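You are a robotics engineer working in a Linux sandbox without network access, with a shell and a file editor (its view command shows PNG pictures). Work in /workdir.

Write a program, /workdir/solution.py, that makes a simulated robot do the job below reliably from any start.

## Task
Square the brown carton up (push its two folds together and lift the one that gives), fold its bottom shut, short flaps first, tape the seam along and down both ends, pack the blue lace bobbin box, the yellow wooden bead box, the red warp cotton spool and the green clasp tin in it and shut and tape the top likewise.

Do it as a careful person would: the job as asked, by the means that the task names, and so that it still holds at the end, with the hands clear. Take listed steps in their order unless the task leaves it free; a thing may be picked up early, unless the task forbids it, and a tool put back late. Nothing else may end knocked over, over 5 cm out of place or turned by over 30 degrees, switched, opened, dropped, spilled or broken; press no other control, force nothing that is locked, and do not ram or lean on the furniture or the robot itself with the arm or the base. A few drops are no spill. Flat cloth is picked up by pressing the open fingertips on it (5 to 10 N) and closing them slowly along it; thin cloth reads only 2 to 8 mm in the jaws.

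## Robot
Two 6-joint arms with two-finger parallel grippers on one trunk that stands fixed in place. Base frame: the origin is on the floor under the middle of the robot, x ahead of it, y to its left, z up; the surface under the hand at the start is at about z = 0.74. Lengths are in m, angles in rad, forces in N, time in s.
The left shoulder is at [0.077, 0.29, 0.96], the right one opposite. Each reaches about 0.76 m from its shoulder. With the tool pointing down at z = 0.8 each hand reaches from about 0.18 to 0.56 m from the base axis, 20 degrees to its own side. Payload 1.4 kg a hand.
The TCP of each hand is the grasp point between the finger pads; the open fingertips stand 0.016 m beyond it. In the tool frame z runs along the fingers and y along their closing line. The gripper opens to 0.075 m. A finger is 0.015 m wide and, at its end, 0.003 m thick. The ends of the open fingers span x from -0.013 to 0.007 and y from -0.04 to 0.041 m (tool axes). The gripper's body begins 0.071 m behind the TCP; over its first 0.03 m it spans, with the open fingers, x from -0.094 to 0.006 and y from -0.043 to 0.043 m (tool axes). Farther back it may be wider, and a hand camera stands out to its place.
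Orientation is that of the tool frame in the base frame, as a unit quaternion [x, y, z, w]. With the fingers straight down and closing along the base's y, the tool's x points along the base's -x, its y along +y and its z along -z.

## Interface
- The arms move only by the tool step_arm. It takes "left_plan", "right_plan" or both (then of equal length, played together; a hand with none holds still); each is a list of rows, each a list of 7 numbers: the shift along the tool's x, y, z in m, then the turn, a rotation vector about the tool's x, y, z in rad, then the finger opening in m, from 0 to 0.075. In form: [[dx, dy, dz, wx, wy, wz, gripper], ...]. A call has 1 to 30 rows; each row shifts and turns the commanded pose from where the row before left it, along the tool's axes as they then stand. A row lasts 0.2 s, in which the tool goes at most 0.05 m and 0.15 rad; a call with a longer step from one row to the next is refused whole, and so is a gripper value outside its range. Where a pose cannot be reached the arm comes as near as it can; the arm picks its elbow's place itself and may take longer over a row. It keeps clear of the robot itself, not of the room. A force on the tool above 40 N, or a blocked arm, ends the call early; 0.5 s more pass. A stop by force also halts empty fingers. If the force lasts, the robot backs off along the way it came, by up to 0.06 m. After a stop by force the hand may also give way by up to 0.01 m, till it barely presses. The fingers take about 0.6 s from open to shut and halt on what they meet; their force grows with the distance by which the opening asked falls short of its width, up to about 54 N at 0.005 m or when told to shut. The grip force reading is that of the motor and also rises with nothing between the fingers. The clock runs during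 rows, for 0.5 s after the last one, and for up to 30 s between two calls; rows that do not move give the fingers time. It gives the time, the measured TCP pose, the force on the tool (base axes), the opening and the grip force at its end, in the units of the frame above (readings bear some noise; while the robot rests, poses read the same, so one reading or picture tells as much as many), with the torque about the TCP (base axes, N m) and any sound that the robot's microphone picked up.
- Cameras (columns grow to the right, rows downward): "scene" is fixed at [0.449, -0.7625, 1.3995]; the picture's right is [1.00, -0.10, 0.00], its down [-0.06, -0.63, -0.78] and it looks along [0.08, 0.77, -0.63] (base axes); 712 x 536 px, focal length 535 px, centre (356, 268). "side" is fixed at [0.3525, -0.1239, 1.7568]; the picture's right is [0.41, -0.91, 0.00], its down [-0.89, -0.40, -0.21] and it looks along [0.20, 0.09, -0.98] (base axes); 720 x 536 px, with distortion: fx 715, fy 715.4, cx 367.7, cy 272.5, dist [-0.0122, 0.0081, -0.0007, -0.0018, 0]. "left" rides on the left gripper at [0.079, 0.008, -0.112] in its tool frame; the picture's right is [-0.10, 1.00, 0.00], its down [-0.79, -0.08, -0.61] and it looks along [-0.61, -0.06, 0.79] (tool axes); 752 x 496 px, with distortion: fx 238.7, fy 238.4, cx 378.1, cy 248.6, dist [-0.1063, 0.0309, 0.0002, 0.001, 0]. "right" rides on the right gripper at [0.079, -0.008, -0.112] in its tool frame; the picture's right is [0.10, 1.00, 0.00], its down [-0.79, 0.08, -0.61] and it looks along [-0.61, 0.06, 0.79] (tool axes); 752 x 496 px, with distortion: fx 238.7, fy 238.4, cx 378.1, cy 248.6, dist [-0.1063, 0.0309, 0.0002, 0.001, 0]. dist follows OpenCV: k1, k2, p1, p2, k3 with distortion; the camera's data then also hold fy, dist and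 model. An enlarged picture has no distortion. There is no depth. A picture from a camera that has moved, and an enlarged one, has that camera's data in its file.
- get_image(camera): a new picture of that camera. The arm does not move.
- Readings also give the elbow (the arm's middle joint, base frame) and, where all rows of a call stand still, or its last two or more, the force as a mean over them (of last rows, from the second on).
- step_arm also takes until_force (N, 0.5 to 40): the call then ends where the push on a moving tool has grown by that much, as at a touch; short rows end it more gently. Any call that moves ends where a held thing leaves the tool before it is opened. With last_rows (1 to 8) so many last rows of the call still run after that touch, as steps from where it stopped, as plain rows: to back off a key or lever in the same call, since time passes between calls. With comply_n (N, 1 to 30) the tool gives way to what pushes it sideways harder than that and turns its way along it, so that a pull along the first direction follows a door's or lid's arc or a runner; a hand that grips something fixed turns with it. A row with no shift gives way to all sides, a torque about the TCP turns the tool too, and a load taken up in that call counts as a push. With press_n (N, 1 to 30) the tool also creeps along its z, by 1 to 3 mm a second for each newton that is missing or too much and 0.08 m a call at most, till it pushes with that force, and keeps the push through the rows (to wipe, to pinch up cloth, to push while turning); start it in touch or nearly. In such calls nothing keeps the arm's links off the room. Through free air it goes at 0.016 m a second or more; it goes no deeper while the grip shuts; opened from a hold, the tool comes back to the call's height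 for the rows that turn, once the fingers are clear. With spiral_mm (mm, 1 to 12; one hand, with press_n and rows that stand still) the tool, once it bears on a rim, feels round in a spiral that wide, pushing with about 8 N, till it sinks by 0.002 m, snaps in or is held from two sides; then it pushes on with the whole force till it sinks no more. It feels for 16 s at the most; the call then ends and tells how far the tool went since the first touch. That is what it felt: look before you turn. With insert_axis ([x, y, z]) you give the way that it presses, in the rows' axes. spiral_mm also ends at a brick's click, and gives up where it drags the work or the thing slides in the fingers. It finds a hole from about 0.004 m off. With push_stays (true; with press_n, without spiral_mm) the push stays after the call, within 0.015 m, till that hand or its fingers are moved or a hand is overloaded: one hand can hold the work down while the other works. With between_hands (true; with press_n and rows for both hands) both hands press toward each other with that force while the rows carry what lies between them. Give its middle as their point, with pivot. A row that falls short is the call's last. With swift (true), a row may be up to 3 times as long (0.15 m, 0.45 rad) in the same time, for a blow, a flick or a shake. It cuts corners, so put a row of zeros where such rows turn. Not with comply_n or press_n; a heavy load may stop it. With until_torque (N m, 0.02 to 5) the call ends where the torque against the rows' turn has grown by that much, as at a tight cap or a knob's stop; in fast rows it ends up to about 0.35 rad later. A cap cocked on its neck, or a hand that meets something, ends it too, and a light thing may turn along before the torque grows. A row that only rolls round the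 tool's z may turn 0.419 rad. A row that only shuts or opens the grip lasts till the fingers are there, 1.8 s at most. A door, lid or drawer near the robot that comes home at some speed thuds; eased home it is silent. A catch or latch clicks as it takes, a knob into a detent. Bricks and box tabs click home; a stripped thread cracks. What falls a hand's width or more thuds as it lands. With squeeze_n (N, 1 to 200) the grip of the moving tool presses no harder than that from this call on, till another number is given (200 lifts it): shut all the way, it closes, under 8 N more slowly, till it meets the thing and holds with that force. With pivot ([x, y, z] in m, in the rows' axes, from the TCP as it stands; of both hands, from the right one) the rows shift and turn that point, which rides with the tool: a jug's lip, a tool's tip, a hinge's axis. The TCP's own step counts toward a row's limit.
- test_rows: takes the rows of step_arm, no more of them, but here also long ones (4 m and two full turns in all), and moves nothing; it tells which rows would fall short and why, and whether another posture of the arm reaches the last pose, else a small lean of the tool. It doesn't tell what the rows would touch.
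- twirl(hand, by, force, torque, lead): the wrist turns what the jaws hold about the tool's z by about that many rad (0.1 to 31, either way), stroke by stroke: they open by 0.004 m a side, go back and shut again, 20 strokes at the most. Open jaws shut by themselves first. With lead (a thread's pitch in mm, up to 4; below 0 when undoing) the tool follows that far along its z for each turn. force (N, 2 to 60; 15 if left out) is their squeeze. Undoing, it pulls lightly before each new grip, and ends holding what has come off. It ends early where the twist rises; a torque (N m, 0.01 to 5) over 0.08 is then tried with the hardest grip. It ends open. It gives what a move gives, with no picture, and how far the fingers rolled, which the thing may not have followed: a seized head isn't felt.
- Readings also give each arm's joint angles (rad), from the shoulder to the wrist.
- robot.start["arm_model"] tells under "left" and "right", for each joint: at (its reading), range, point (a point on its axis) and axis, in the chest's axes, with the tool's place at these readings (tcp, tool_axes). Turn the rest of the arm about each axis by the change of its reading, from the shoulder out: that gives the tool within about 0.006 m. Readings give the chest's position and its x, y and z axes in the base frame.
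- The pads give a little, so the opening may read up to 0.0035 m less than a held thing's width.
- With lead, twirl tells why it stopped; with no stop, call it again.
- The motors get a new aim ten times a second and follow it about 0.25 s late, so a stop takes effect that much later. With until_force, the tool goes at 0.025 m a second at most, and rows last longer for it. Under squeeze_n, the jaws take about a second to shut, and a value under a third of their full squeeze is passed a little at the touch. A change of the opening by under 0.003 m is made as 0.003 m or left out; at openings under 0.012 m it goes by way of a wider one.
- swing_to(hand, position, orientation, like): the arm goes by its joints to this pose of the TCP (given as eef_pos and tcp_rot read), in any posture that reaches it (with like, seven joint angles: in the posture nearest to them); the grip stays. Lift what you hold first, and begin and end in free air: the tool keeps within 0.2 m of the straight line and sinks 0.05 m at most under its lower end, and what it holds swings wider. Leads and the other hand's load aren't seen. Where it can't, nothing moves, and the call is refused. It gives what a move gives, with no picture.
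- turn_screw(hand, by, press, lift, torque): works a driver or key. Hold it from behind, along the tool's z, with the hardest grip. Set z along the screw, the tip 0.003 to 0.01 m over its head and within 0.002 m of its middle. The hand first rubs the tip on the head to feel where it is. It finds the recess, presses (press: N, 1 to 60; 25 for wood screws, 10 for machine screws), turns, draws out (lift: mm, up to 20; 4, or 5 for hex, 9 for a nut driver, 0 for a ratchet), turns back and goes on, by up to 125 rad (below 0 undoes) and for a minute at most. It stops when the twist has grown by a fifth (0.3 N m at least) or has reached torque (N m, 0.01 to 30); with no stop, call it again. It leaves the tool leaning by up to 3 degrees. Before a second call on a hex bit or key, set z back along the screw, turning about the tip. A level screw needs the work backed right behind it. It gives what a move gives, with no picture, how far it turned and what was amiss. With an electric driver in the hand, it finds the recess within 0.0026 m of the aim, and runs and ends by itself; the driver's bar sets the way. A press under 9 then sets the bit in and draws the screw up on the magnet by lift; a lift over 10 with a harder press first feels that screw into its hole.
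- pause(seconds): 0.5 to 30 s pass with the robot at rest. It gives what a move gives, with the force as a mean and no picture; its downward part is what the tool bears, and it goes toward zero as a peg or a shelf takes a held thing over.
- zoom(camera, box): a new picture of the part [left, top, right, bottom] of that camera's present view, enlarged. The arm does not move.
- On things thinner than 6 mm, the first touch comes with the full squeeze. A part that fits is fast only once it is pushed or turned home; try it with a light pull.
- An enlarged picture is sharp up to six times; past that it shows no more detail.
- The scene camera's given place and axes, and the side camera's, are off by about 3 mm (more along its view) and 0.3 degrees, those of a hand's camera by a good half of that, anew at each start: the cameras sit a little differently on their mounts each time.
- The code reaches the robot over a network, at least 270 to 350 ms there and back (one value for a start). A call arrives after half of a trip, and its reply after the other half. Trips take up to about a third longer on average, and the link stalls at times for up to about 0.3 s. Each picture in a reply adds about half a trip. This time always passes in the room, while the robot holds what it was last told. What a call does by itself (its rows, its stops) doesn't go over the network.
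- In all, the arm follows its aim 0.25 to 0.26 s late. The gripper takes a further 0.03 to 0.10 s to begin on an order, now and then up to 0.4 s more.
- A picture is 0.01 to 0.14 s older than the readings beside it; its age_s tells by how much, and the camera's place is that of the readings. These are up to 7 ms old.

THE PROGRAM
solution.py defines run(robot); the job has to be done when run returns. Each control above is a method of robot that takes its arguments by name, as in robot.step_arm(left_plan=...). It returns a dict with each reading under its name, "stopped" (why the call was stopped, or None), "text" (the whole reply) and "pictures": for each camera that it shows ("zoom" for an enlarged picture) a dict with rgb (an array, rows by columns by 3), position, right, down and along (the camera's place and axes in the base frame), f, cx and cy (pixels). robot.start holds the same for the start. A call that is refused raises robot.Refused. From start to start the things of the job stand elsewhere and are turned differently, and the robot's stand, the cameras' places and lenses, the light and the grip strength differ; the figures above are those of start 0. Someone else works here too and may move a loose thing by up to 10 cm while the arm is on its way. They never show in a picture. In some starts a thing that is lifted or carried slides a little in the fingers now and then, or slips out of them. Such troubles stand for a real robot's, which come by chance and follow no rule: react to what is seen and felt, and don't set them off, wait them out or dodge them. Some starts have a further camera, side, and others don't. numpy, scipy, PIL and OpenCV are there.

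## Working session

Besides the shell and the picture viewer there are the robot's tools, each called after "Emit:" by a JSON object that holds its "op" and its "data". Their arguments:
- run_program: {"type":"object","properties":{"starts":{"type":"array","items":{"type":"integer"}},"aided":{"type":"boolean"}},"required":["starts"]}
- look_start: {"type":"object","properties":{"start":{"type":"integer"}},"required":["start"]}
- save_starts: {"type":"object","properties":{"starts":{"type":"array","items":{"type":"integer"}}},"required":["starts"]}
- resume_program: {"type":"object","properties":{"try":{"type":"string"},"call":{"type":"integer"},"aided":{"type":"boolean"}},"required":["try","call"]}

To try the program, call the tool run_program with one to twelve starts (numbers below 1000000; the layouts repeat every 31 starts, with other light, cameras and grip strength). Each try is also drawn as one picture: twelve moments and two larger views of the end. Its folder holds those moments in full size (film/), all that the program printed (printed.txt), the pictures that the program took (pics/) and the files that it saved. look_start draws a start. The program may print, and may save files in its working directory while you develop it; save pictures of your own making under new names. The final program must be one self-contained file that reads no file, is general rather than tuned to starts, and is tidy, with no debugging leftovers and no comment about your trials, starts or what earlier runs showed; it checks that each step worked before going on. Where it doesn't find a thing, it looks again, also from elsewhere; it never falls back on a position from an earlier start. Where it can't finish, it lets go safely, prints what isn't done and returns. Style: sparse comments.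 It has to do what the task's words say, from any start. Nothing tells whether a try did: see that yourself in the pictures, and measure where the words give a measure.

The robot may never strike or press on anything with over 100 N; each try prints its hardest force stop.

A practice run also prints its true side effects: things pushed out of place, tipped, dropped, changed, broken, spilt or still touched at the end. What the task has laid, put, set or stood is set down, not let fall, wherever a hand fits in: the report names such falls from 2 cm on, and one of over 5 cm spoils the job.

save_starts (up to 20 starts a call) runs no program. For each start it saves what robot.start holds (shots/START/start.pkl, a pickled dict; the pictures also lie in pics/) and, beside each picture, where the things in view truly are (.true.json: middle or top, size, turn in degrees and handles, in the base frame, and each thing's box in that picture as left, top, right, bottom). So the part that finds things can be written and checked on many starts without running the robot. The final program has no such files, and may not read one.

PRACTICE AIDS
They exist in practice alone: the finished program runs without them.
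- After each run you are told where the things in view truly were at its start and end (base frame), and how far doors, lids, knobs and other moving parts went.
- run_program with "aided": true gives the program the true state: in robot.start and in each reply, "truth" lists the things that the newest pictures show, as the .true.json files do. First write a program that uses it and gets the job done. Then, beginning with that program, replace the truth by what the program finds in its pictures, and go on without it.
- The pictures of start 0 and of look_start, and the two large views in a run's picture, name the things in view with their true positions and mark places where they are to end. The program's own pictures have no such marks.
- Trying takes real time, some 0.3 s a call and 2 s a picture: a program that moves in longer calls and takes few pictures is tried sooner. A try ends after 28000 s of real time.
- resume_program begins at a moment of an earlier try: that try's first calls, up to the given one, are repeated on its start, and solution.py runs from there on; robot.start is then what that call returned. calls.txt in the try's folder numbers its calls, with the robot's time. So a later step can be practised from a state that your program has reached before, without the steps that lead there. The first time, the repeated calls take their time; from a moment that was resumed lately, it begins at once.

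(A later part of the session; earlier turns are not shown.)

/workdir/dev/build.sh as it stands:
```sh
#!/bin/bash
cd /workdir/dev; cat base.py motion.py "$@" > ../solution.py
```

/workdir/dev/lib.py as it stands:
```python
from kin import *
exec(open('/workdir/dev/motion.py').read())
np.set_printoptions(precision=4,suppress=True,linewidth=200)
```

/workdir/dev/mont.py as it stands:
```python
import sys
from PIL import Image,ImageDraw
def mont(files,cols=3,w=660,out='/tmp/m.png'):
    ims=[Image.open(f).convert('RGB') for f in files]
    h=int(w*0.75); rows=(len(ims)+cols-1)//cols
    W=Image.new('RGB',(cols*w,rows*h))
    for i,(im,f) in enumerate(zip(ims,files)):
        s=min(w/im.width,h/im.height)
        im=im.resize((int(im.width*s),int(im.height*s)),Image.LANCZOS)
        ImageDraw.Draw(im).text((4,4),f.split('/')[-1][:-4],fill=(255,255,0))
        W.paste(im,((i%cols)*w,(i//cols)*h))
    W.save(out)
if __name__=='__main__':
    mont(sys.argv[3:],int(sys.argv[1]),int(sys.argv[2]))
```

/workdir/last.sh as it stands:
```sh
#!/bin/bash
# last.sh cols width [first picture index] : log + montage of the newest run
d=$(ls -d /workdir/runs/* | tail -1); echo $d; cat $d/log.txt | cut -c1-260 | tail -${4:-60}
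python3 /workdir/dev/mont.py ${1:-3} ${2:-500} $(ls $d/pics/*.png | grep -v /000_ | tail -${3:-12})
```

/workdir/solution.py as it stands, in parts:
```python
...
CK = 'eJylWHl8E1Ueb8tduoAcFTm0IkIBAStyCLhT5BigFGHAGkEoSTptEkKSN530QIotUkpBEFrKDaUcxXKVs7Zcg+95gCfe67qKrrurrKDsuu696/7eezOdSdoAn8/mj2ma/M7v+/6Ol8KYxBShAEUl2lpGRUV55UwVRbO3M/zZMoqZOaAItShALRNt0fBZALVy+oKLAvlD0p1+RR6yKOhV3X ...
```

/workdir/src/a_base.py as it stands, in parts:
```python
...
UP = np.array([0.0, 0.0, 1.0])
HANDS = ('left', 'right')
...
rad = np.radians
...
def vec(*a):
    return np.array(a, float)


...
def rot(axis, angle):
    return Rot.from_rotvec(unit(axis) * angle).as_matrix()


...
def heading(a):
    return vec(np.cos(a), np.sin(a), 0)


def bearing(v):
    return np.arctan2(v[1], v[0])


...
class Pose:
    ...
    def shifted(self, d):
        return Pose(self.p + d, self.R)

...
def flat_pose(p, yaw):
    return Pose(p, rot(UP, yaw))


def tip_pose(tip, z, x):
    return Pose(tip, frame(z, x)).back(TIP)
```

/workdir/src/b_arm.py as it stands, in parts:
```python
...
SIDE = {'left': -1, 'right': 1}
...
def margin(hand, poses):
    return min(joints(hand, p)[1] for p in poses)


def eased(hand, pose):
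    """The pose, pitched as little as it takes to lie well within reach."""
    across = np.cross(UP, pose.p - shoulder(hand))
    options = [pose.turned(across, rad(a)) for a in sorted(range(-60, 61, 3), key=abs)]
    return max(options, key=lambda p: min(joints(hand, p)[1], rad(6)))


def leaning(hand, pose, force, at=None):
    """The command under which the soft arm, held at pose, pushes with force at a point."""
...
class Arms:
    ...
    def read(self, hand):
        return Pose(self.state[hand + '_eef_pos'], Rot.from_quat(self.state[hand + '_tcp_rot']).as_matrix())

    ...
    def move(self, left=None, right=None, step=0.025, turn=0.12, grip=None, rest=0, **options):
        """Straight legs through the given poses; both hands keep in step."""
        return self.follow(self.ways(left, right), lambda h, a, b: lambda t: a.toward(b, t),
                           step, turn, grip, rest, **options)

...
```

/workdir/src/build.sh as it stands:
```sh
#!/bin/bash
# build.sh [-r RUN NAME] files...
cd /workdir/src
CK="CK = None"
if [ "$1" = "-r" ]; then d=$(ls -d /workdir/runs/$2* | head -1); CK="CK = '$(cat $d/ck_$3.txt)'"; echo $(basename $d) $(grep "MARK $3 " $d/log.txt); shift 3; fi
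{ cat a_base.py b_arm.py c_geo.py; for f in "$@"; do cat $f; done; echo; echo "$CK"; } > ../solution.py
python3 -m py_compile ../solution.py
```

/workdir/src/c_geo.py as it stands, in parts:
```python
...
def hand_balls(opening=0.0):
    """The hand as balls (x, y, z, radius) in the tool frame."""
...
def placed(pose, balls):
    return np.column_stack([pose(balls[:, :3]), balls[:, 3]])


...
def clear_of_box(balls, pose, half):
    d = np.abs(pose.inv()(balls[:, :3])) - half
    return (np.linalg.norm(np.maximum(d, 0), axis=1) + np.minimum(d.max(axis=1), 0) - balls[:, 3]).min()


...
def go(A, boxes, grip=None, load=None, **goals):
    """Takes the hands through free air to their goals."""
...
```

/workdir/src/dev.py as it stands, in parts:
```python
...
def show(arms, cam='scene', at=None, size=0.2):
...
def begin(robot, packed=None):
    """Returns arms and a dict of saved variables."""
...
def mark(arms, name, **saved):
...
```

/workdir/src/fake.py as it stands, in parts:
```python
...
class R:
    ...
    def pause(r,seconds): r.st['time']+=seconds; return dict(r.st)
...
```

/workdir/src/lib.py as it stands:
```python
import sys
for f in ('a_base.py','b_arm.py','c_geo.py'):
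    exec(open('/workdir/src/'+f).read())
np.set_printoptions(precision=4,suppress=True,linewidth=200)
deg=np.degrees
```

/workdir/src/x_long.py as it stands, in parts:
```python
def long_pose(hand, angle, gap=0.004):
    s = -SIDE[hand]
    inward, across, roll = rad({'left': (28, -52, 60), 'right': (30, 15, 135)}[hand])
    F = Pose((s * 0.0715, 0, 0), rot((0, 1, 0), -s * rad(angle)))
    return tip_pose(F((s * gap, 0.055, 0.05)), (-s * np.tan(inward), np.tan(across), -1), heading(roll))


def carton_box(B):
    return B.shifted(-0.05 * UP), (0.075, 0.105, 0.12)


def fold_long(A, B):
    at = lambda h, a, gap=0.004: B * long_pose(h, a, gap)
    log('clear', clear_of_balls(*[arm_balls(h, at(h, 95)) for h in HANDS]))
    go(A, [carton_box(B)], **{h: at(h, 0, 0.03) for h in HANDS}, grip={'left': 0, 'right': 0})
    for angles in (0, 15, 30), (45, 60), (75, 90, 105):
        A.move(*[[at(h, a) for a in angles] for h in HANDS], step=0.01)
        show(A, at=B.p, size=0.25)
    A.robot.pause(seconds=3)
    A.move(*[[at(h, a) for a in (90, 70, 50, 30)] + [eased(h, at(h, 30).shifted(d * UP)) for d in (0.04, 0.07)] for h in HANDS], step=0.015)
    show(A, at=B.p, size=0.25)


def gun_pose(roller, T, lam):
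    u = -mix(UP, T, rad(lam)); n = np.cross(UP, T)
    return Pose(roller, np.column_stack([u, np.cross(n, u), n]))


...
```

View /tmp/m.png

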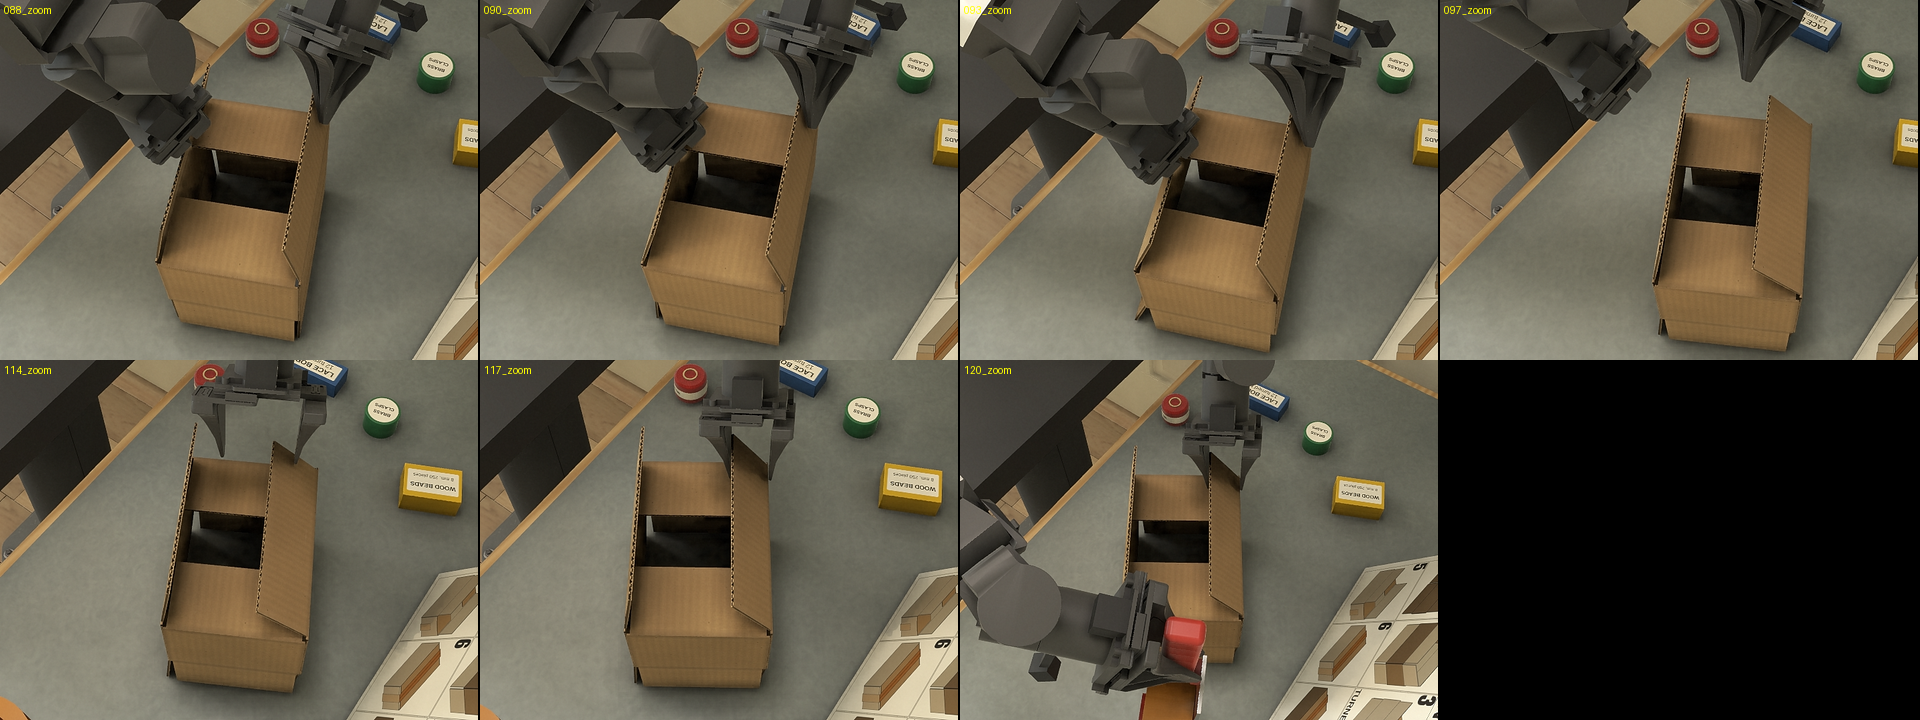

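```bash
cd /workdir/src; cat > /tmp/s3.py <<'E'
import sys; sys.path.insert(0,'/workdir/src')
from lib import *
import itertools
def short_flap(hand, angle):
    s = -SIDE[hand]
    return Pose((0, s * 0.1015, -0.003), rot((1, 0, 0), s * angle))
def short_pose(hand, angle, inward, across, roll, offset, gap=0.004, arm=0.05):
    s = -SIDE[hand]
    return tip_pose(short_flap(hand, angle)((offset, s * gap, arm)), (np.tan(across), -s * np.tan(inward), -1), heading(roll))
Bs=[flat_pose((x,y,z),rad(a)) for x,y,a in((0.44,-0.15,27),(0.455,-0.165,22),(0.425,-0.135,32)) for z in (0.91,0.846)]
balls=hand_balls()
for h in HANDS:
    L=[]
    for i,a,r,o in itertools.product((-5,0,5,10,15),(-10,0,10,15,20,25,30),range(0,360,15),(-0.03,-0.015,0,0.015,0.03)):
        p=short_pose(h,rad(152),rad(i),rad(a),rad(r),o,arm=0.045)
        b=placed(p,balls)
        c=min(clear_of_box(b, flat_pose((x, 0, -0.015), 0), (0.0015, 0.1, 0.085)) for x in (-0.0715, 0.0715))
        if c<0.006: continue
        f=clear_of_box(b[balls[:, 2] < -0.02], short_flap(h, rad(152)) * flat_pose((0, 0, 0.035), 0), (0.067, 0.0015, 0.035))
        mid=(-SIDE[h] * b[:, 1] - b[:, 3]).min()
        m=margin(h,[B*p for B in Bs])
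        L.append((round(min(deg(m)*0.8,c*1000,f*2500,mid*1000+3),1),round(deg(m)),round(c*1000),round(f*1000),round(mid*1000),i,a,r,o))
    print(h)
    for l in sorted(L,reverse=True)[:12]: print(l)
E
python3 /tmp/s3.py
```

```text
left
(np.float64(9.6), 12, 10, 5, 41, 5, 30, 180, 0)
(np.float64(8.6), 13, 11, 3, 44, 5, 20, 195, -0.015)
(np.float64(8.1), 13, 16, 3, 51, 10, 10, 180, -0.03)
(np.float64(8.1), 10, 9, 3, 51, 10, 10, 180, -0.015)
(np.float64(7.7), 15, 10, 3, 40, 5, 30, 195, 0)
(np.float64(7.5), 11, 7, 3, 44, 5, 20, 195, 0)
(np.float64(7.4), 15, 11, 3, 51, 10, 15, 180, -0.015)
(np.float64(7.2), 9, 13, 3, 44, 5, 15, 195, -0.015)
(np.float64(7.0), 17, 7, 3, 51, 10, 15, 180, -0.03)
(np.float64(6.9), 11, 9, 3, 8, 15, 25, 90, 0.03)
(np.float64(6.9), 9, 11, 3, 33, 10, 15, 165, -0.015)
(np.float64(6.5), 19, 11, 3, 50, 10, 20, 180, -0.015)
right
(np.float64(15.4), 37, 15, 13, 15, -5, 10, 180, -0.03)
(np.float64(15.4), 35, 15, 10, 32, 0, 10, 180, -0.03)
(np.float64(15.4), 33, 15, 7, 42, 5, 10, 180, -0.03)
(np.float64(13.2), 42, 13, 10, 12, 0, 15, 195, -0.015)
(np.float64(13.2), 41, 13, 7, 36, 0, 15, 165, -0.015)
(np.float64(13.0), 41, 13, 10, 32, 0, 15, 180, -0.015)
(np.float64(12.8), 49, 13, 9, 32, 0, 20, 180, -0.015)
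(np.float64(12.6), 43, 13, 13, 15, -5, 15, 180, -0.015)
(np.float64(12.6), 39, 13, 6, 42, 5, 15, 180, -0.015)
(np.float64(12.4), 50, 12, 12, 15, -5, 20, 180, -0.015)
(np.float64(12.4), 46, 12, 6, 41, 5, 20, 180, -0.015)
(np.float64(12.1), 43, 12, 11, 27, -5, 15, 165, -0.015)
```

```bash
cd /workdir/src; cat > x_short.py <<'E'
def standing_truth(A, rim):
    t = A.robot.truth
    l, r = [vec(*t[f'brown carton {n} wall']['centre']) for n in HANDS]
    return flat_pose((*(l + r)[:2] / 2, rim), bearing(l - r) - np.pi / 2)


def carton_box(B):
    return B.shifted(-0.05 * UP), (0.075, 0.105, 0.12)


def short_pose(hand, angle, gap=0.004):
    s = -SIDE[hand]
    first, last = {'left': ((20, 12, -0.025), (8, 18, -0.015)), 'right': ((12, 18, -0.018), (3, 13, -0.022))}[hand]
    inward, across, offset = [np.interp(angle, (90, 150), v) for v in zip(first, last)]
    flap = Pose((0, s * 0.1015, -0.003), rot((1, 0, 0), s * rad(angle)))
    arm = np.interp(angle, (120, 150), (0.05, 0.046))
    return tip_pose(flap((offset, s * gap, arm)), (np.tan(rad(across)), -s * np.tan(rad(inward)), -1), (-1, 0, 0))


def fold_short(A, B):
    at = lambda h, a, gap=0.004: B * short_pose(h, a, gap)
    go(A, [carton_box(B)], **{h: at(h, 0, 0.035) for h in HANDS}, grip={'left': 0, 'right': 0})
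    for angles in (0, 15, 30, 45, 60, 75, 90, 105, 120, 135), (145,), (155,):
        A.move(*[[at(h, a) for a in angles] for h in HANDS], step=0.012, rest=1)
        show(A, at=B.p, size=0.25)
    A.move(*[[at(h, a) for a in (140, 120, 105, 90, 75)] + [eased(h, at(h, 75).shifted(d * UP)) for d in (0.04, 0.09)] for h in HANDS], step=0.015)
    show(A, at=B.p, size=0.25)
E
python3 - <<'E'
s=open('/workdir/src/x_long.py').read()
i=s.index('def carton_box'); j=s.index('def fold_long')
s=s[:i]+s[j:]
s=s.replace('(75, 90, 105)','(75, 90, 100)')
open('/workdir/src/x_long.py','w').write(s)
E
cat > x_t.py <<'E'
def run(robot):
    A, S = begin(robot, CK)
    B = standing_truth(A, 0.91)
    fold_short(A, B)
    mark(A, 'short')
    B = standing_truth(A, 0.91)
    fold_long(A, B)
    mark(A, 'long')
E
./build.sh -r 032 stood dev.py x_short.py x_long.py x_t.py; python3 fake.py 24 "standing_truth=lambda A,r: flat_pose((0.437,-0.153,0.91),rad(27))"; cat /tmp/fake/log.txt | cut -c1-160 | grep -v '^#\|PIC'
```

```text
032_start24 == MARK stood call 50
== MARK short call 60
== MARK long call 71
#71 t36 r [362 -133 1039] e[-0 -0 0|0 -0 -0] F[0 -1 -0] o0.0 ['']
   route left 1 0.004
   route right 3 0.002
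== MARK short call 60
clear 0.027616147113355374
   route left 4 0.001
   route right 2 0.001
== MARK long call 71
```

Emit:
{"op": "resume_program", "data": {"try": "032_start24", "call": 50, "aided": true}}

```text
start 24: the program ran to its end; ended at 148 s after 21 calls; force stops 0; side effects: none; picture: runs/034_start24/film.png
truly, at the start (base frame, m): brown carton middle [0.395, -0.1, 0.741], turned -90.0 degrees; blue lace bobbin box middle [0.352, 0.221, 0.754], turned -176.0 degrees; brown carton inside top [0.35, -0.1, 0.813], turned -90.0 degrees; yellow wooden bead box middle [0.601, 0.135, 0.758], turned -154.0 degrees; red warp cotton spool middle [0.259, 0.109, 0.761], turned -59.0 degrees; green clasp tin middle [0.489, 0.201, 0.757], turned -168.0 degrees; brown carton left bottom flap middle [0.313, -0.07, 0.747], turned to 0.0 degrees (shut 90.0, open 0.0); brown carton front bottom flap middle [0.31, -0.1, 0.741], turned to 0.0 degrees (shut 90.0, open 0.0); brown carton left wall middle [0.395, -0.07, 0.747], turned to 2.0 degrees (shut 90.0, open 0.0); brown carton back bottom flap middle [0.309, -0.24, 0.75], turned to 0.0 degrees (shut 90.0, open 0.0); brown carton back wall middle [0.395, -0.24, 0.75], turned to 178.0 degrees (shut 90.0, open 0.0); brown carton left top flap middle [0.477, -0.07, 0.747], turned to 0.0 degrees (shut 90.0, open 0.0); brown carton front top flap middle [0.48, -0.1, 0.741], turned to 0.0 degrees (shut 90.0, open 0.0); brown carton back top flap middle [0.48, -0.24, 0.75], turned to 0.0 degrees (shut 90.0, open 0.0); red tape gun middle [0.414, -0.486, 0.769], turned 10.0 degrees; door lever middle [0.089, 0.522, 1.021], turned to -0.0 degrees (shut 0.0, open 40.0)
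truly, at the end (base frame, m): brown carton middle [0.432, -0.166, 0.86], turned -61.0 degrees; blue lace bobbin box middle [0.352, 0.221, 0.754], turned -176.0 degrees; brown carton inside top [0.494, -0.131, 0.905], turned -61.0 degrees; yellow wooden bead box middle [0.601, 0.135, 0.758], turned -154.0 degrees; red warp cotton spool middle [0.259, 0.109, 0.761], turned -59.0 degrees; green clasp tin middle [0.489, 0.201, 0.757], turned -168.0 degrees; brown carton left bottom flap middle [0.462, -0.076, 0.909], turned to 86.3 degrees (shut 90.0, open 0.0); brown carton front bottom flap middle [0.436, -0.164, 0.946], turned to 7.0 degrees (shut 90.0, open 0.0); brown carton back bottom flap middle [0.538, -0.111, 0.937], turned to 41.7 degrees (shut 90.0, open 0.0); brown carton left wall middle [0.446, -0.044, 0.86], turned to 88.3 degrees (shut 90.0, open 0.0); brown carton right bottom flap middle [0.529, -0.19, 0.908], turned to 87.8 degrees (shut 90.0, open 0.0); brown carton back wall middle [0.559, -0.1, 0.86], turned to 91.7 degrees (shut 90.0, open 0.0); brown carton right wall middle [0.545, -0.222, 0.86], turned to 88.3 degrees (shut 90.0, open 0.0); brown carton left top flap middle [0.446, -0.044, 0.778], turned to -0.0 degrees (shut 90.0, open 0.0); brown carton back top flap middle [0.556, -0.101, 0.775], turned to 4.4 degrees (shut 90.0, open 0.0); brown carton front top flap middle [0.431, -0.167, 0.775], turned to -1.1 degrees (shut 90.0, open 0.0)
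truly, parts that move: brown carton left bottom flap turns from 90 (shut) to 0 (open) degrees: 0 at the start, 0 to 154.9 on the way, 86.3 at the end; brown carton front bottom flap turns from 90 (shut) to 0 (open) degrees: 0 at the start, 0 to 18.8 on the way, 7 at the end; brown carton left wall turns from 90 (shut) to 0 (open) degrees: 2 at the start, 2 to 91 on the way, 88.3 at the end; brown carton back bottom flap turns from 90 (shut) to 0 (open) degrees: 0 at the start, -12.1 to 41.9 on the way, 41.7 at the end; brown carton back wall turns from 90 (shut) to 0 (open) degrees: 178 at the start, 89 to 178 on the way, 91.7 at the end; brown carton left top flap turns from 90 (shut) to 0 (open) degrees: 0 at the start, 0 to 0 on the way, -0 at the end; brown carton front top flap turns from 90 (shut) to 0 (open) degrees: 0 at the start, -1.5 to 2 on the way, -1.1 at the end; brown carton back top flap turns from 90 (shut) to 0 (open) degrees: 0 at the start, 0 to 6 on the way, 4.4 at the end
```

```bash
cd /workdir; ./last.sh 4 480 8 50
```

```text
/workdir/runs/034_start24
   route left 1 0.004
   route right 3 0.002
#51 t110 l [344 -44 974] e[-2 -1 3|-1 0 -0] F[-2 2 -0] o0.0 
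#51 t110 r [482 -291 972] e[-1 -1 0|0 0 0] F[-0 -0 1] o0.0 
#52 t116 l [386 -113 897] e[-0 -7 6|-3 -0 -0] F[0 -2 3] o0.0 
#52 t116 r [446 -222 894] e[-1 5 3|2 -0 0] F[-2 0 3] o0.0 
   PIC53 bb=2 bw=92 fb=0 ft=1 lb=135 lt=-0 lw=88 rb=129 rt=-0 rw=88 carton[0.372, -0.184, 0.86] -62.0 90
#54 t118 l [385 -109 892] e[-0 -9 6|-3 -0 -0] F[-3 4 -1] o0.0 
#54 t118 r [447 -225 890] e[-2 7 3|2 0 -0] F[-1 1 2] o0.0 
   PIC55 bb=2 bw=92 fb=0 ft=1 lb=142 lt=-0 lw=88 rb=136 rt=-0 rw=88 carton[0.373, -0.184, 0.86] -62.0 90
#56 t120 l [382 -102 885] e[-0 -8 3|-2 -0 0] F[4 -6 1] o0.0 
#56 t120 r [450 -231 884] e[-2 7 1|2 1 -0] F[-4 2 1] o0.0 
   PIC57 bb=2 bw=92 fb=0 ft=1 lb=155 lt=-0 lw=88 rb=146 rt=-0 rw=88 carton[0.373, -0.184, 0.86] -62.0 90
#58 t124 l [384 -115 1027] e[-1 1 -2|0 0 -0] F[-0 -1 -0] o0.0 
#58 t124 r [445 -217 1029] e[1 0 0|-0 0 -0] F[-5 0 -4] o0.0 
   PIC59 bb=2 bw=92 fb=0 ft=1 lb=86 lt=-0 lw=88 rb=82 rt=-0 rw=88 carton[0.371, -0.183, 0.86] -62.0 90
#60 t125 r [446 -217 1030] e[2 1 1|-0 0 -0] F[-3 0 -3] o0.0 
== MARK short call 60
clear 0.027616147113355402
   route left 4 0.001
   route right 2 0.001
#61 t131 l [497 -42 967] e[-2 2 -3|-0 1 0] F[3 -3 1] o0.0 
#61 t131 r [314 -157 975] e[-1 -0 2|0 0 0] F[-0 -0 1] o0.0 
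#62 t133 l [466 -62 968] e[13 6 3|0 -3 1] F[8 2 2] o0.0 
#62 t133 r [349 -135 966] e[-12 -2 -3|-1 3 1] F[-8 -3 -0] o0.0 
   PIC63 bb=13 bt=1 bw=91 fb=12 ft=1 lb=86 lt=-0 lw=89 rb=82 rw=89 carton[0.376, -0.183, 0.86] -64.0 90
#64 t136 l [461 -72 962] e[25 4 14|-1 -7 2] F[8 5 7] o0.0 
#64 t136 r [354 -129 947] e[-25 -5 -5|-1 6 1] F[-9 -5 3] o0.0 
   PIC65 bb=33 bt=2 bw=89 fb=19 ft=-0 lb=86 lt=-0 lw=91 rb=84 rw=91 carton[0.381, -0.186, 0.86] -66.0 90
#66 t138 l [434 -83 925] e[6 -3 10|-2 -3 -0] F[0 -0 1] o0.0 
#66 t138 r [384 -118 922] e[-2 2 4|1 -0 1] F[0 -0 3] o0.0 
   PIC67 bb=42 bt=6 bw=92 fb=10 ft=-2 lb=108 lt=-0 lw=88 rb=88 rw=88 carton[0.433, -0.168, 0.86] -61.0 90
#69 t146 l [454 -66 1037] e[0 1 3|-1 -0 0] F[-1 0 0] o0.0 
#69 t146 r [361 -133 1040] e[0 0 1|0 -0 -0] F[-2 -1 -2] o0.0 
   PIC70 bb=42 bt=4 bw=92 fb=7 ft=-1 lb=86 lt=-0 lw=88 rb=88 rw=88 carton[0.432, -0.166, 0.86] -61.0 90
#71 t147 r [361 -133 1040] e[0 1 1|0 -0 -0] F[-2 -1 -2] o0.0 
== MARK long call 71
```

View /tmp/m.png

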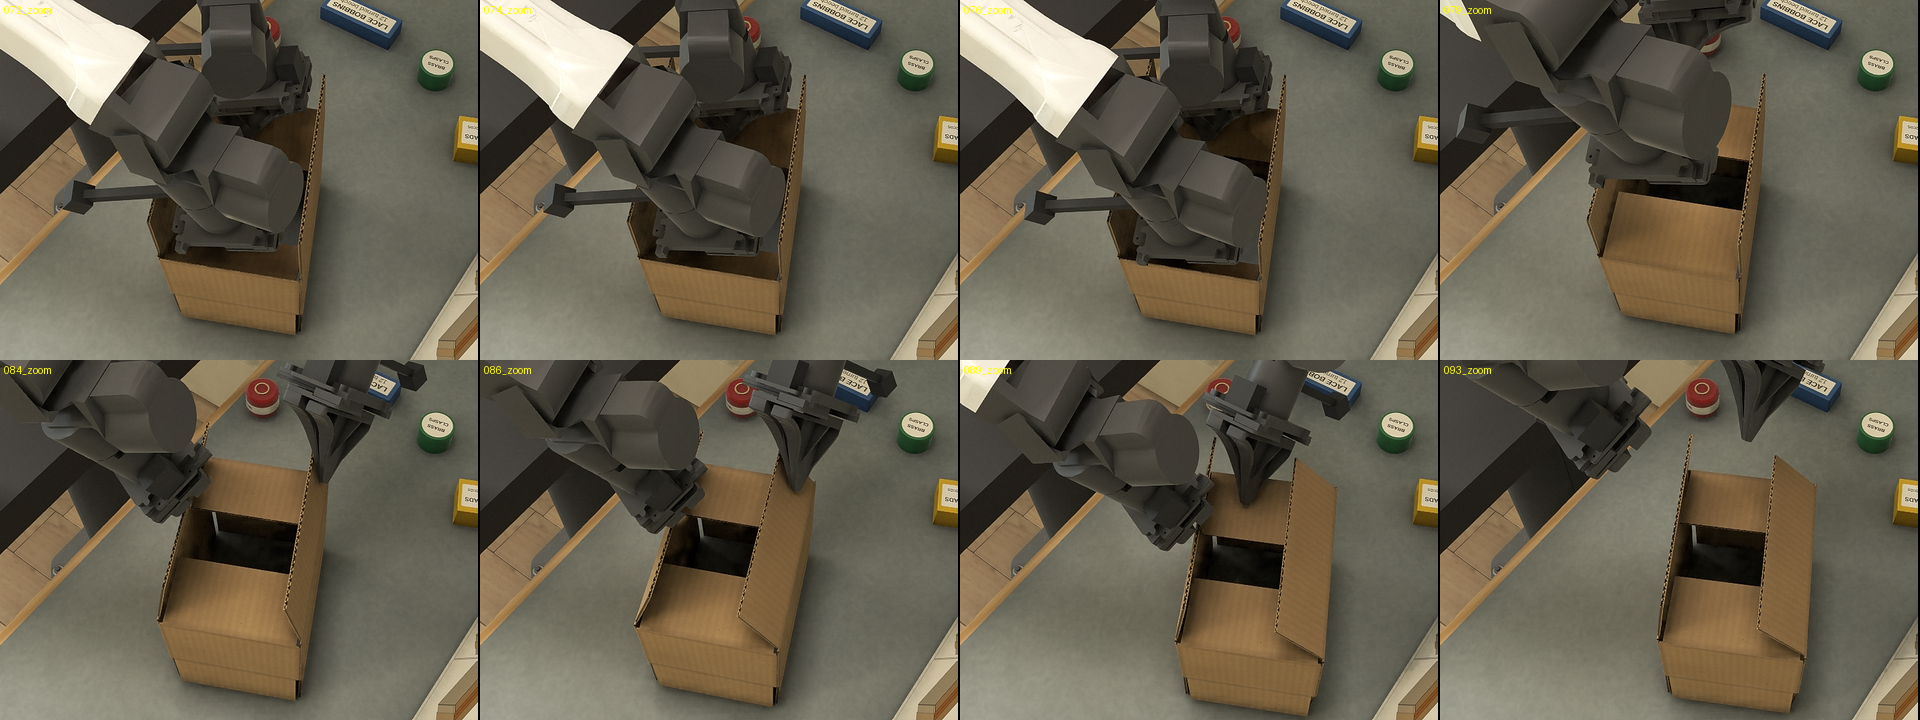

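```bash
cd /workdir/src; python3 - <<'E'
s=open('x_short.py').read()
s=s.replace("""    for angles in (0, 15, 30, 45, 60, 75, 90, 105, 120, 135), (145,), (155,):
        A.move(*[[at(h, a) for a in angles] for h in HANDS], step=0.012, rest=1)
        show(A, at=B.p, size=0.25)
""","""    A.move(*[[at(h, a) for a in (0, 15, 30, 45, 60, 75, 90, 105, 120, 135, 145, 157)] for h in HANDS], step=0.012)
    A.robot.pause(seconds=5)
    show(A, at=B.p, size=0.25)
""")
open('x_short.py','w').write(s)
s=open('x_long.py').read()
i=s.index('def long_pose'); j=s.index('def gun_pose')
s='''def long_pose(B, hand, angle, gap=0.004, push=0, down=0):
    s = -SIDE[hand]
    inward, across, roll = rad({'left': (28, -52, 60), 'right': (30, 15, 135)}[hand])
    F = Pose((s * 0.0715, 0, 0), rot((0, 1, 0), -s * rad(angle)))
    P = B * tip_pose(F((s * gap, 0.055, 0.054)), (-s * np.tan(inward), np.tan(across), -1), heading(roll))
    return leaning(hand, P, (B * F).R @ (-s * push, 0, -down))


def fold_long(A, B):
    at = lambda h, *a: long_pose(B, h, *a)
    go(A, [carton_box(B)], **{h: at(h, 0, 0.03) for h in HANDS}, grip={'left': 0, 'right': 0})
    for angles in ((0, 0, 0), (10, 4, 1)), ((20, 5, 2),), ((30, 5, 2),), ((45, 5, 2), (60, 5, 1)), ((75, 5, 0), (90, 8, 0)):
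        A.move(*[[at(h, a, 0.004, p, d) for a, p, d in angles] for h in HANDS], step=0.01)
        show(A, at=B.p, size=0.25)
    A.robot.pause(seconds=4)
    A.move(*[[at(h, a) for a in (90, 70, 50)] + [eased(h, at(h, 50).shifted(d * UP)) for d in (0.03, 0.06)] for h in HANDS], step=0.015)
    show(A, at=B.p, size=0.25)


'''+s[j:]
open('x_long.py','w').write(s)
E
./build.sh -r 032 stood dev.py x_short.py x_long.py x_t.py; python3 fake.py 24 "standing_truth=lambda A,r: flat_pose((0.437,-0.153,0.91),rad(27))"; cat /tmp/fake/log.txt | cut -c1-160 | grep -v '^#\|PIC'
```

```text
032_start24 == MARK stood call 50
== MARK short call 57
== MARK long call 72
#72 t41 r [378 -126 1021] e[-0 -0 -0|-0 0 -0] F[0 -1 -0] o0.0 ['']
   route left 1 0.004
   route right 3 0.002
== MARK short call 57
   route left 4 0.003
   route right 2 0.002
== MARK long call 72
```

Emit:
{"op": "resume_program", "data": {"try": "032_start24", "call": 50, "aided": true}}

```text
start 24: the program ran to its end; ended at 154 s after 22 calls; force stops 0; side effects: none; picture: runs/035_start24/film.png
truly, at the start (base frame, m): brown carton middle [0.395, -0.1, 0.741], turned -90.0 degrees; blue lace bobbin box middle [0.352, 0.221, 0.754], turned -176.0 degrees; brown carton inside top [0.35, -0.1, 0.813], turned -90.0 degrees; yellow wooden bead box middle [0.601, 0.135, 0.758], turned -154.0 degrees; red warp cotton spool middle [0.259, 0.109, 0.761], turned -59.0 degrees; green clasp tin middle [0.489, 0.201, 0.757], turned -168.0 degrees; brown carton left bottom flap middle [0.313, -0.07, 0.747], turned to 0.0 degrees (shut 90.0, open 0.0); brown carton front bottom flap middle [0.31, -0.1, 0.741], turned to 0.0 degrees (shut 90.0, open 0.0); brown carton left wall middle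 [0.395, -0.07, 0.747], turned to 2.0 degrees (shut 90.0, open 0.0); brown carton back bottom flap middle [0.309, -0.24, 0.75], turned to 0.0 degrees (shut 90.0, open 0.0); brown carton back wall middle [0.395, -0.24, 0.75], turned to 178.0 degrees (shut 90.0, open 0.0); brown carton left top flap middle [0.477, -0.07, 0.747], turned to 0.0 degrees (shut 90.0, open 0.0); brown carton front top flap middle [0.48, -0.1, 0.741], turned to 0.0 degrees (shut 90.0, open 0.0); brown carton back top flap middle [0.48, -0.24, 0.75], turned to 0.0 degrees (shut 90.0, open 0.0); red tape gun middle [0.414, -0.486, 0.769], turned 10.0 degrees; door lever middle [0.089, 0.522, 1.021], turned to -0.0 degrees (shut 0.0, open 40.0)
truly, at the end (base frame, m): brown carton middle [0.422, -0.144, 0.86], turned -65.0 degrees; blue lace bobbin box middle [0.352, 0.221, 0.754], turned -176.0 degrees; brown carton inside top [0.487, -0.114, 0.905], turned -65.0 degrees; yellow wooden bead box middle [0.601, 0.135, 0.758], turned -154.0 degrees; red warp cotton spool middle [0.259, 0.109, 0.761], turned -59.0 degrees; green clasp tin middle [0.489, 0.201, 0.757], turned -168.0 degrees; brown carton front bottom flap middle [0.426, -0.143, 0.946], turned to 7.1 degrees (shut 90.0, open 0.0); brown carton left bottom flap middle [0.459, -0.058, 0.904], turned to 94.0 degrees (shut 90.0, open 0.0); brown carton back bottom flap middle [0.534, -0.099, 0.937], turned to 40.4 degrees (shut 90.0, open 0.0); brown carton left wall middle [0.445, -0.025, 0.86], turned to 87.2 degrees (shut 90.0, open 0.0); brown carton right bottom flap middle [0.518, -0.176, 0.908], turned to 88.6 degrees (shut 90.0, open 0.0); brown carton back wall middle [0.554, -0.089, 0.86], turned to 92.8 degrees (shut 90.0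, open 0.0); brown carton right wall middle [0.532, -0.208, 0.86], turned to 87.2 degrees (shut 90.0, open 0.0); brown carton left top flap middle [0.445, -0.025, 0.778], turned to -0.0 degrees (shut 90.0, open 0.0); brown carton front top flap middle [0.423, -0.144, 0.775], turned to 0.1 degrees (shut 90.0, open 0.0); brown carton back top flap middle [0.554, -0.089, 0.775], turned to 1.4 degrees (shut 90.0, open 0.0)
truly, parts that move: brown carton left bottom flap turns from 90 (shut) to 0 (open) degrees: 0 at the start, 0 to 156 on the way, 94 at the end; brown carton front bottom flap turns from 90 (shut) to 0 (open) degrees: 0 at the start, 0 to 18.8 on the way, 7.1 at the end; brown carton left wall turns from 90 (shut) to 0 (open) degrees: 2 at the start, 2 to 90.1 on the way, 87.2 at the end; brown carton back bottom flap turns from 90 (shut) to 0 (open) degrees: 0 at the start, 0 to 84.5 on the way, 40.4 at the end; brown carton back wall turns from 90 (shut) to 0 (open) degrees: 178 at the start, 89.9 to 178 on the way, 92.8 at the end; brown carton left top flap turns from 90 (shut) to 0 (open) degrees: 0 at the start, 0 to 0 on the way, -0 at the end; brown carton front top flap turns from 90 (shut) to 0 (open) degrees: 0 at the start, -1.4 to 1.7 on the way, 0.1 at the end; brown carton back top flap turns from 90 (shut) to 0 (open) degrees: 0 at the start, 0 to 9.8 on the way, 1.4 at the end
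```

```bash
cd /workdir; ./last.sh 4 400 8 50
```

```text
/workdir/runs/035_start24
   route left 1 0.004
   route right 3 0.002
#51 t110 l [345 -44 974] e[-2 -0 2|-1 0 -1] F[-2 2 0] o0.0 
#51 t110 r [482 -291 973] e[-0 -1 1|0 0 0] F[2 -1 1] o0.0 
#52 t116 l [382 -101 885] e[0 -8 3|-3 -0 -0] F[4 -8 0] o0.0 
#52 t116 r [451 -232 884] e[-2 7 2|2 0 -0] F[-1 2 1] o0.0 
   PIC54 bb=2 bw=92 fb=0 ft=1 lb=156 lt=-0 lw=88 rb=148 rt=-0 rw=88 carton[0.372, -0.184, 0.86] -62.0 90
#55 t126 l [384 -116 1028] e[-1 0 -0|0 -0 0] F[-1 0 -2] o0.0 
#55 t126 r [444 -218 1029] e[0 -0 0|-0 -0 -0] F[-5 -1 -2] o0.0 
   PIC56 bb=2 bw=92 fb=0 ft=1 lb=93 lt=-0 lw=88 rb=88 rt=-0 rw=88 carton[0.371, -0.183, 0.86] -62.0 90
#57 t128 r [445 -218 1029] e[1 -0 0|-0 -0 -0] F[-5 -0 -3] o0.0 
== MARK short call 57
   route left 4 0.003
   route right 2 0.002
#58 t133 l [497 -42 972] e[-1 1 -1|0 0 0] F[6 -2 2] o0.0 
#58 t133 r [314 -157 978] e[-1 0 1|0 0 0] F[2 0 1] o0.0 
#59 t135 l [461 -59 971] e[8 3 2|0 -2 1] F[-2 4 -3] o0.0 
#59 t135 r [344 -142 977] e[-11 -1 -3|-0 3 1] F[-5 -2 -1] o0.0 
   PIC60 bb=11 bt=1 bw=93 fb=9 ft=1 lb=93 lt=-0 lw=87 rb=88 rw=87 carton[0.372, -0.183, 0.861] -61.0 90
#61 t137 l [456 -62 969] e[13 2 6|-0 -3 1] F[-1 5 0] o0.0 
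#61 t137 r [350 -139 973] e[-13 -1 -2|-0 3 1] F[-7 -3 -1] o0.0 
   PIC62 bb=18 bt=1 bw=93 fb=15 ft=1 lb=93 lt=-0 lw=87 rb=88 rw=87 carton[0.373, -0.183, 0.86] -61.0 90
#63 t139 l [451 -65 966] e[14 1 8|-1 -4 1] F[7 2 6] o0.0 
#63 t139 r [352 -138 967] e[-16 -2 -3|-0 4 1] F[-8 -4 1] o0.0 
   PIC64 bb=27 bt=2 bw=93 fb=19 ft=-0 lb=93 lt=-0 lw=87 rb=88 rw=87 carton[0.374, -0.182, 0.86] -61.0 90
#65 t141 l [434 -77 948] e[11 -5 11|-2 -4 -0] F[3 -1 2] o0.0 
#65 t141 r [369 -130 947] e[-13 -2 -2|-0 3 1] F[-5 -2 -1] o0.0 
   PIC66 bb=46 bt=2 bw=92 fb=7 ft=-1 lb=93 lt=-0 lw=88 rb=89 rw=88 carton[0.407, -0.151, 0.861] -70.0 90
#67 t144 l [430 -75 920] e[13 -6 17|-3 -4 0] F[4 2 8] o0.0 
#67 t144 r [385 -126 923] e[2 3 8|1 -1 1] F[-7 -1 8] o0.0 
   PIC68 bb=40 bt=1 bw=93 fb=19 ft=1 lb=109 lt=-0 lw=87 rb=88 rw=87 carton[0.406, -0.149, 0.86] -71.0 90
#70 t152 l [437 -74 1017] e[-0 1 -0|-0 0 0] F[-2 1 -2] o0.0 
#70 t152 r [376 -126 1021] e[1 -0 -1|-0 0 -0] F[-1 -1 -2] o0.0 
   PIC71 bb=40 bt=1 bw=93 fb=7 ft=0 lb=94 lt=-0 lw=87 rb=89 rw=87 carton[0.422, -0.144, 0.86] -65.0 90
#72 t154 r [376 -126 1021] e[1 -0 -1|-0 -0 -0] F[0 1 -1] o0.0 
== MARK long call 72
```

View /tmp/m.png

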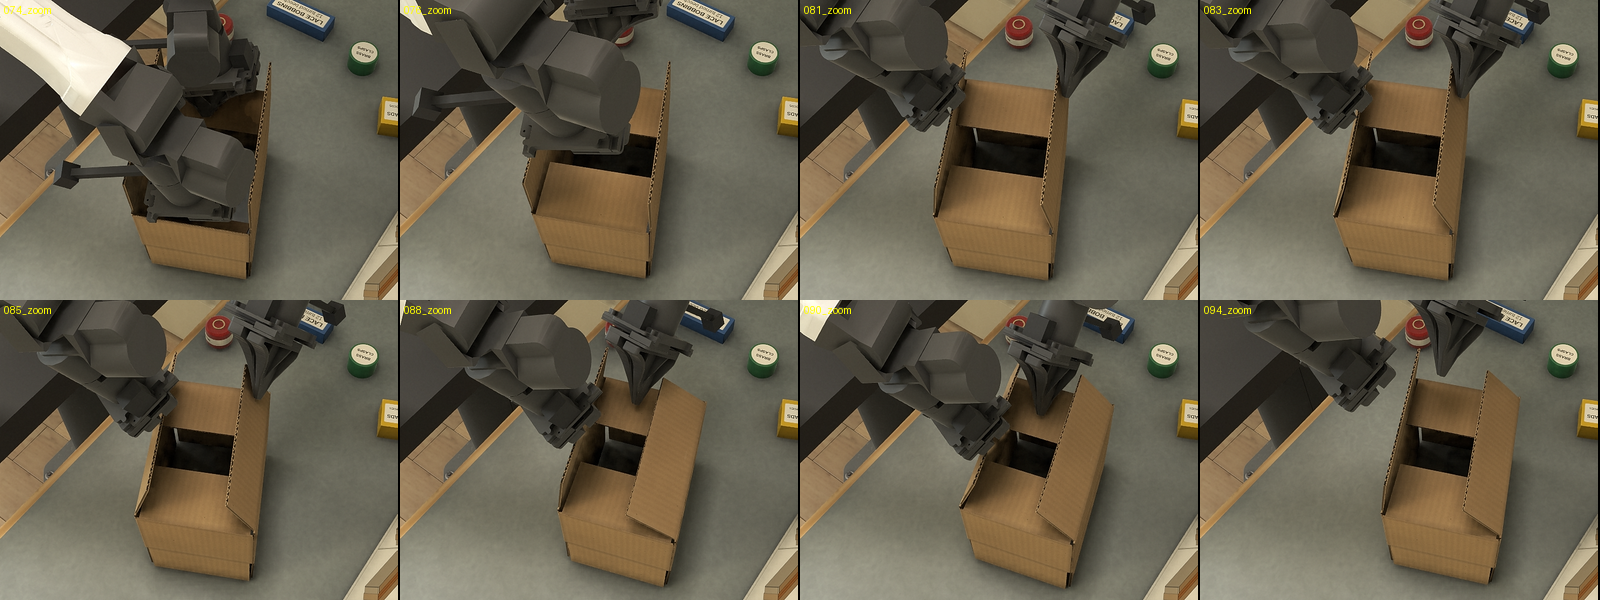

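```bash
cd /workdir/src; python3 - <<'E'
s=open('x_long.py').read()
i=s.index('def long_pose'); j=s.index('def gun_pose')
s='''def long_pose(B, hand, angle, gap=0.004, push=0, arm=0.053):
    s = -SIDE[hand]
    inward, across, roll = rad({'left': (28, -52, 60), 'right': (30, 15, 135)}[hand])
    F = Pose((s * 0.0715, 0, 0), rot((0, 1, 0), -s * rad(angle)))
    P = B * tip_pose(F((s * gap, 0.04, arm)), (-s * np.tan(inward), np.tan(across), -1), heading(roll))
    return leaning(hand, P, (B * F).R @ (-s * push, 0, 0))


def fold_long(A, B):
    at = lambda h, *a, **k: long_pose(B, h, *a, **k)
    go(A, [carton_box(B)], left=at('left', 0, 0.03, arm=0), right=at('right', 0, 0.03), grip={'left': 0, 'right': 0})
    for h, o in ('right', 'left'), ('left', 'right'):
        A.move(**{h: at(h, 0, 0.03), o: at(o, 0, 0.03, arm=0)})
        for plan in ((0, 0), (10, 3.5), (20, 6), (30, 5.5)), ((45, 5), (60, 4.5), (75, 4.5), (90, 7)):
            A.move(**{h: [at(h, a, push=f) for a, f in plan], o: [at(o, 0, push=f * np.cos(rad(a)), arm=-0.004) for a, f in plan]}, step=0.01)
            show(A, at=B.p, size=0.25)
        A.robot.pause(seconds=2)
        A.move(**{h: [at(h, a) for a in (90, 65, 40)] + [at(h, 30, 0.03)], o: at(o, 0, 0.03, arm=0)}, step=0.015)
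        show(A, at=B.p, size=0.25)


'''+s[j:]
open('x_long.py','w').write(s)
E
cat > x_t.py <<'E'
def run(robot):
    A, S = begin(robot, CK)
    B = standing_truth(A, 0.91)
    fold_long(A, B)
    mark(A, 'long')
E
./build.sh -r 035 short dev.py x_short.py x_long.py x_t.py; python3 fake.py 24 "standing_truth=lambda A,r: flat_pose((0.437,-0.153,0.91),rad(27))"; cat /tmp/fake/log.txt | cut -c1-160 | grep -v '^#\|PIC'
```

```text
035_start24 == MARK short call 57
== MARK long call 75
#75 t28 r [323 -170 923] e[0 -0 0|0 -0 -0] F[0 -1 -0] o0.0 ['']
   route left 2 0.001
   route right 2 0.003
== MARK long call 75
```

Emit:
{"op": "resume_program", "data": {"try": "035_start24", "call": 57, "aided": true}}

```text
start 24: the program ran to its end; ended at 162 s after 18 calls; force stops 0; side effects: none; picture: runs/036_start24/film.png
truly, at the start (base frame, m): brown carton middle [0.395, -0.1, 0.741], turned -90.0 degrees; blue lace bobbin box middle [0.352, 0.221, 0.754], turned -176.0 degrees; brown carton inside top [0.35, -0.1, 0.813], turned -90.0 degrees; yellow wooden bead box middle [0.601, 0.135, 0.758], turned -154.0 degrees; red warp cotton spool middle [0.259, 0.109, 0.761], turned -59.0 degrees; green clasp tin middle [0.489, 0.201, 0.757], turned -168.0 degrees; brown carton left bottom flap middle [0.313, -0.07, 0.747], turned to 0.0 degrees (shut 90.0, open 0.0); brown carton front bottom flap middle [0.31, -0.1, 0.741], turned to 0.0 degrees (shut 90.0, open 0.0); brown carton left wall middle [0.395, -0.07, 0.747], turned to 2.0 degrees (shut 90.0, open 0.0); brown carton back bottom flap middle [0.309, -0.24, 0.75], turned to 0.0 degrees (shut 90.0, open 0.0); brown carton back wall middle [0.395, -0.24, 0.75], turned to 178.0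 degrees (shut 90.0, open 0.0); brown carton left top flap middle [0.477, -0.07, 0.747], turned to 0.0 degrees (shut 90.0, open 0.0); brown carton front top flap middle [0.48, -0.1, 0.741], turned to 0.0 degrees (shut 90.0, open 0.0); brown carton back top flap middle [0.48, -0.24, 0.75], turned to 0.0 degrees (shut 90.0, open 0.0); red tape gun middle [0.414, -0.486, 0.769], turned 10.0 degrees; door lever middle [0.089, 0.522, 1.021], turned to -0.0 degrees (shut 0.0, open 40.0)
truly, at the end (base frame, m): brown carton middle [0.382, -0.189, 0.86], turned -56.0 degrees; blue lace bobbin box middle [0.352, 0.221, 0.754], turned -176.0 degrees; brown carton inside top [0.441, -0.148, 0.905], turned -56.0 degrees; yellow wooden bead box middle [0.601, 0.135, 0.758], turned -154.0 degrees; red warp cotton spool middle [0.259, 0.109, 0.761], turned -59.0 degrees; green clasp tin middle [0.489, 0.201, 0.757], turned -168.0 degrees; brown carton back bottom flap middle [0.481, -0.129, 0.933], turned to 51.4 degrees (shut 90.0, open 0.0); brown carton front bottom flap middle [0.404, -0.173, 0.933], turned to 50.8 degrees (shut 90.0, open 0.0); brown carton left bottom flap middle [0.404, -0.097, 0.905], turned to 93.2 degrees (shut 90.0, open 0.0); brown carton back wall middle [0.503, -0.113, 0.86], turned to 92.8 degrees (shut 90.0, open 0.0); brown carton left wall middle [0.385, -0.067, 0.86], turned to 87.2 degrees (shut 90.0, open 0.0); brown carton right bottom flap middle [0.481, -0.205, 0.907], turned to 90.1 degrees (shut 90.0, open 0.0); brown carton front top flap middle [0.382, -0.188, 0.775], turned to 0.2 degrees (shut 90.0, open 0.0); brown carton left top flap middle [0.385, -0.067, 0.778], turned to -0.0 degrees (shut 90.0, open 0.0); brown carton right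 wall middle [0.5, -0.235, 0.86], turned to 87.2 degrees (shut 90.0, open 0.0); brown carton back top flap middle [0.503, -0.114, 0.775], turned to 1.3 degrees (shut 90.0, open 0.0)
truly, parts that move: brown carton left bottom flap turns from 90 (shut) to 0 (open) degrees: 0 at the start, 0 to 156 on the way, 93.2 at the end; brown carton front bottom flap turns from 90 (shut) to 0 (open) degrees: 0 at the start, 0 to 90.3 on the way, 50.8 at the end; brown carton left wall turns from 90 (shut) to 0 (open) degrees: 2 at the start, 2 to 90.1 on the way, 87.2 at the end; brown carton back bottom flap turns from 90 (shut) to 0 (open) degrees: 0 at the start, 0 to 90.3 on the way, 51.4 at the end; brown carton back wall turns from 90 (shut) to 0 (open) degrees: 178 at the start, 89.9 to 178 on the way, 92.8 at the end; brown carton left top flap turns from 90 (shut) to 0 (open) degrees: 0 at the start, 0 to 0 on the way, -0 at the end; brown carton front top flap turns from 90 (shut) to 0 (open) degrees: 0 at the start, -0.5 to 1.7 on the way, 0.2 at the end; brown carton back top flap turns from 90 (shut) to 0 (open) degrees: 0 at the start, 0 to 2.1 on the way, 1.3 at the end
```

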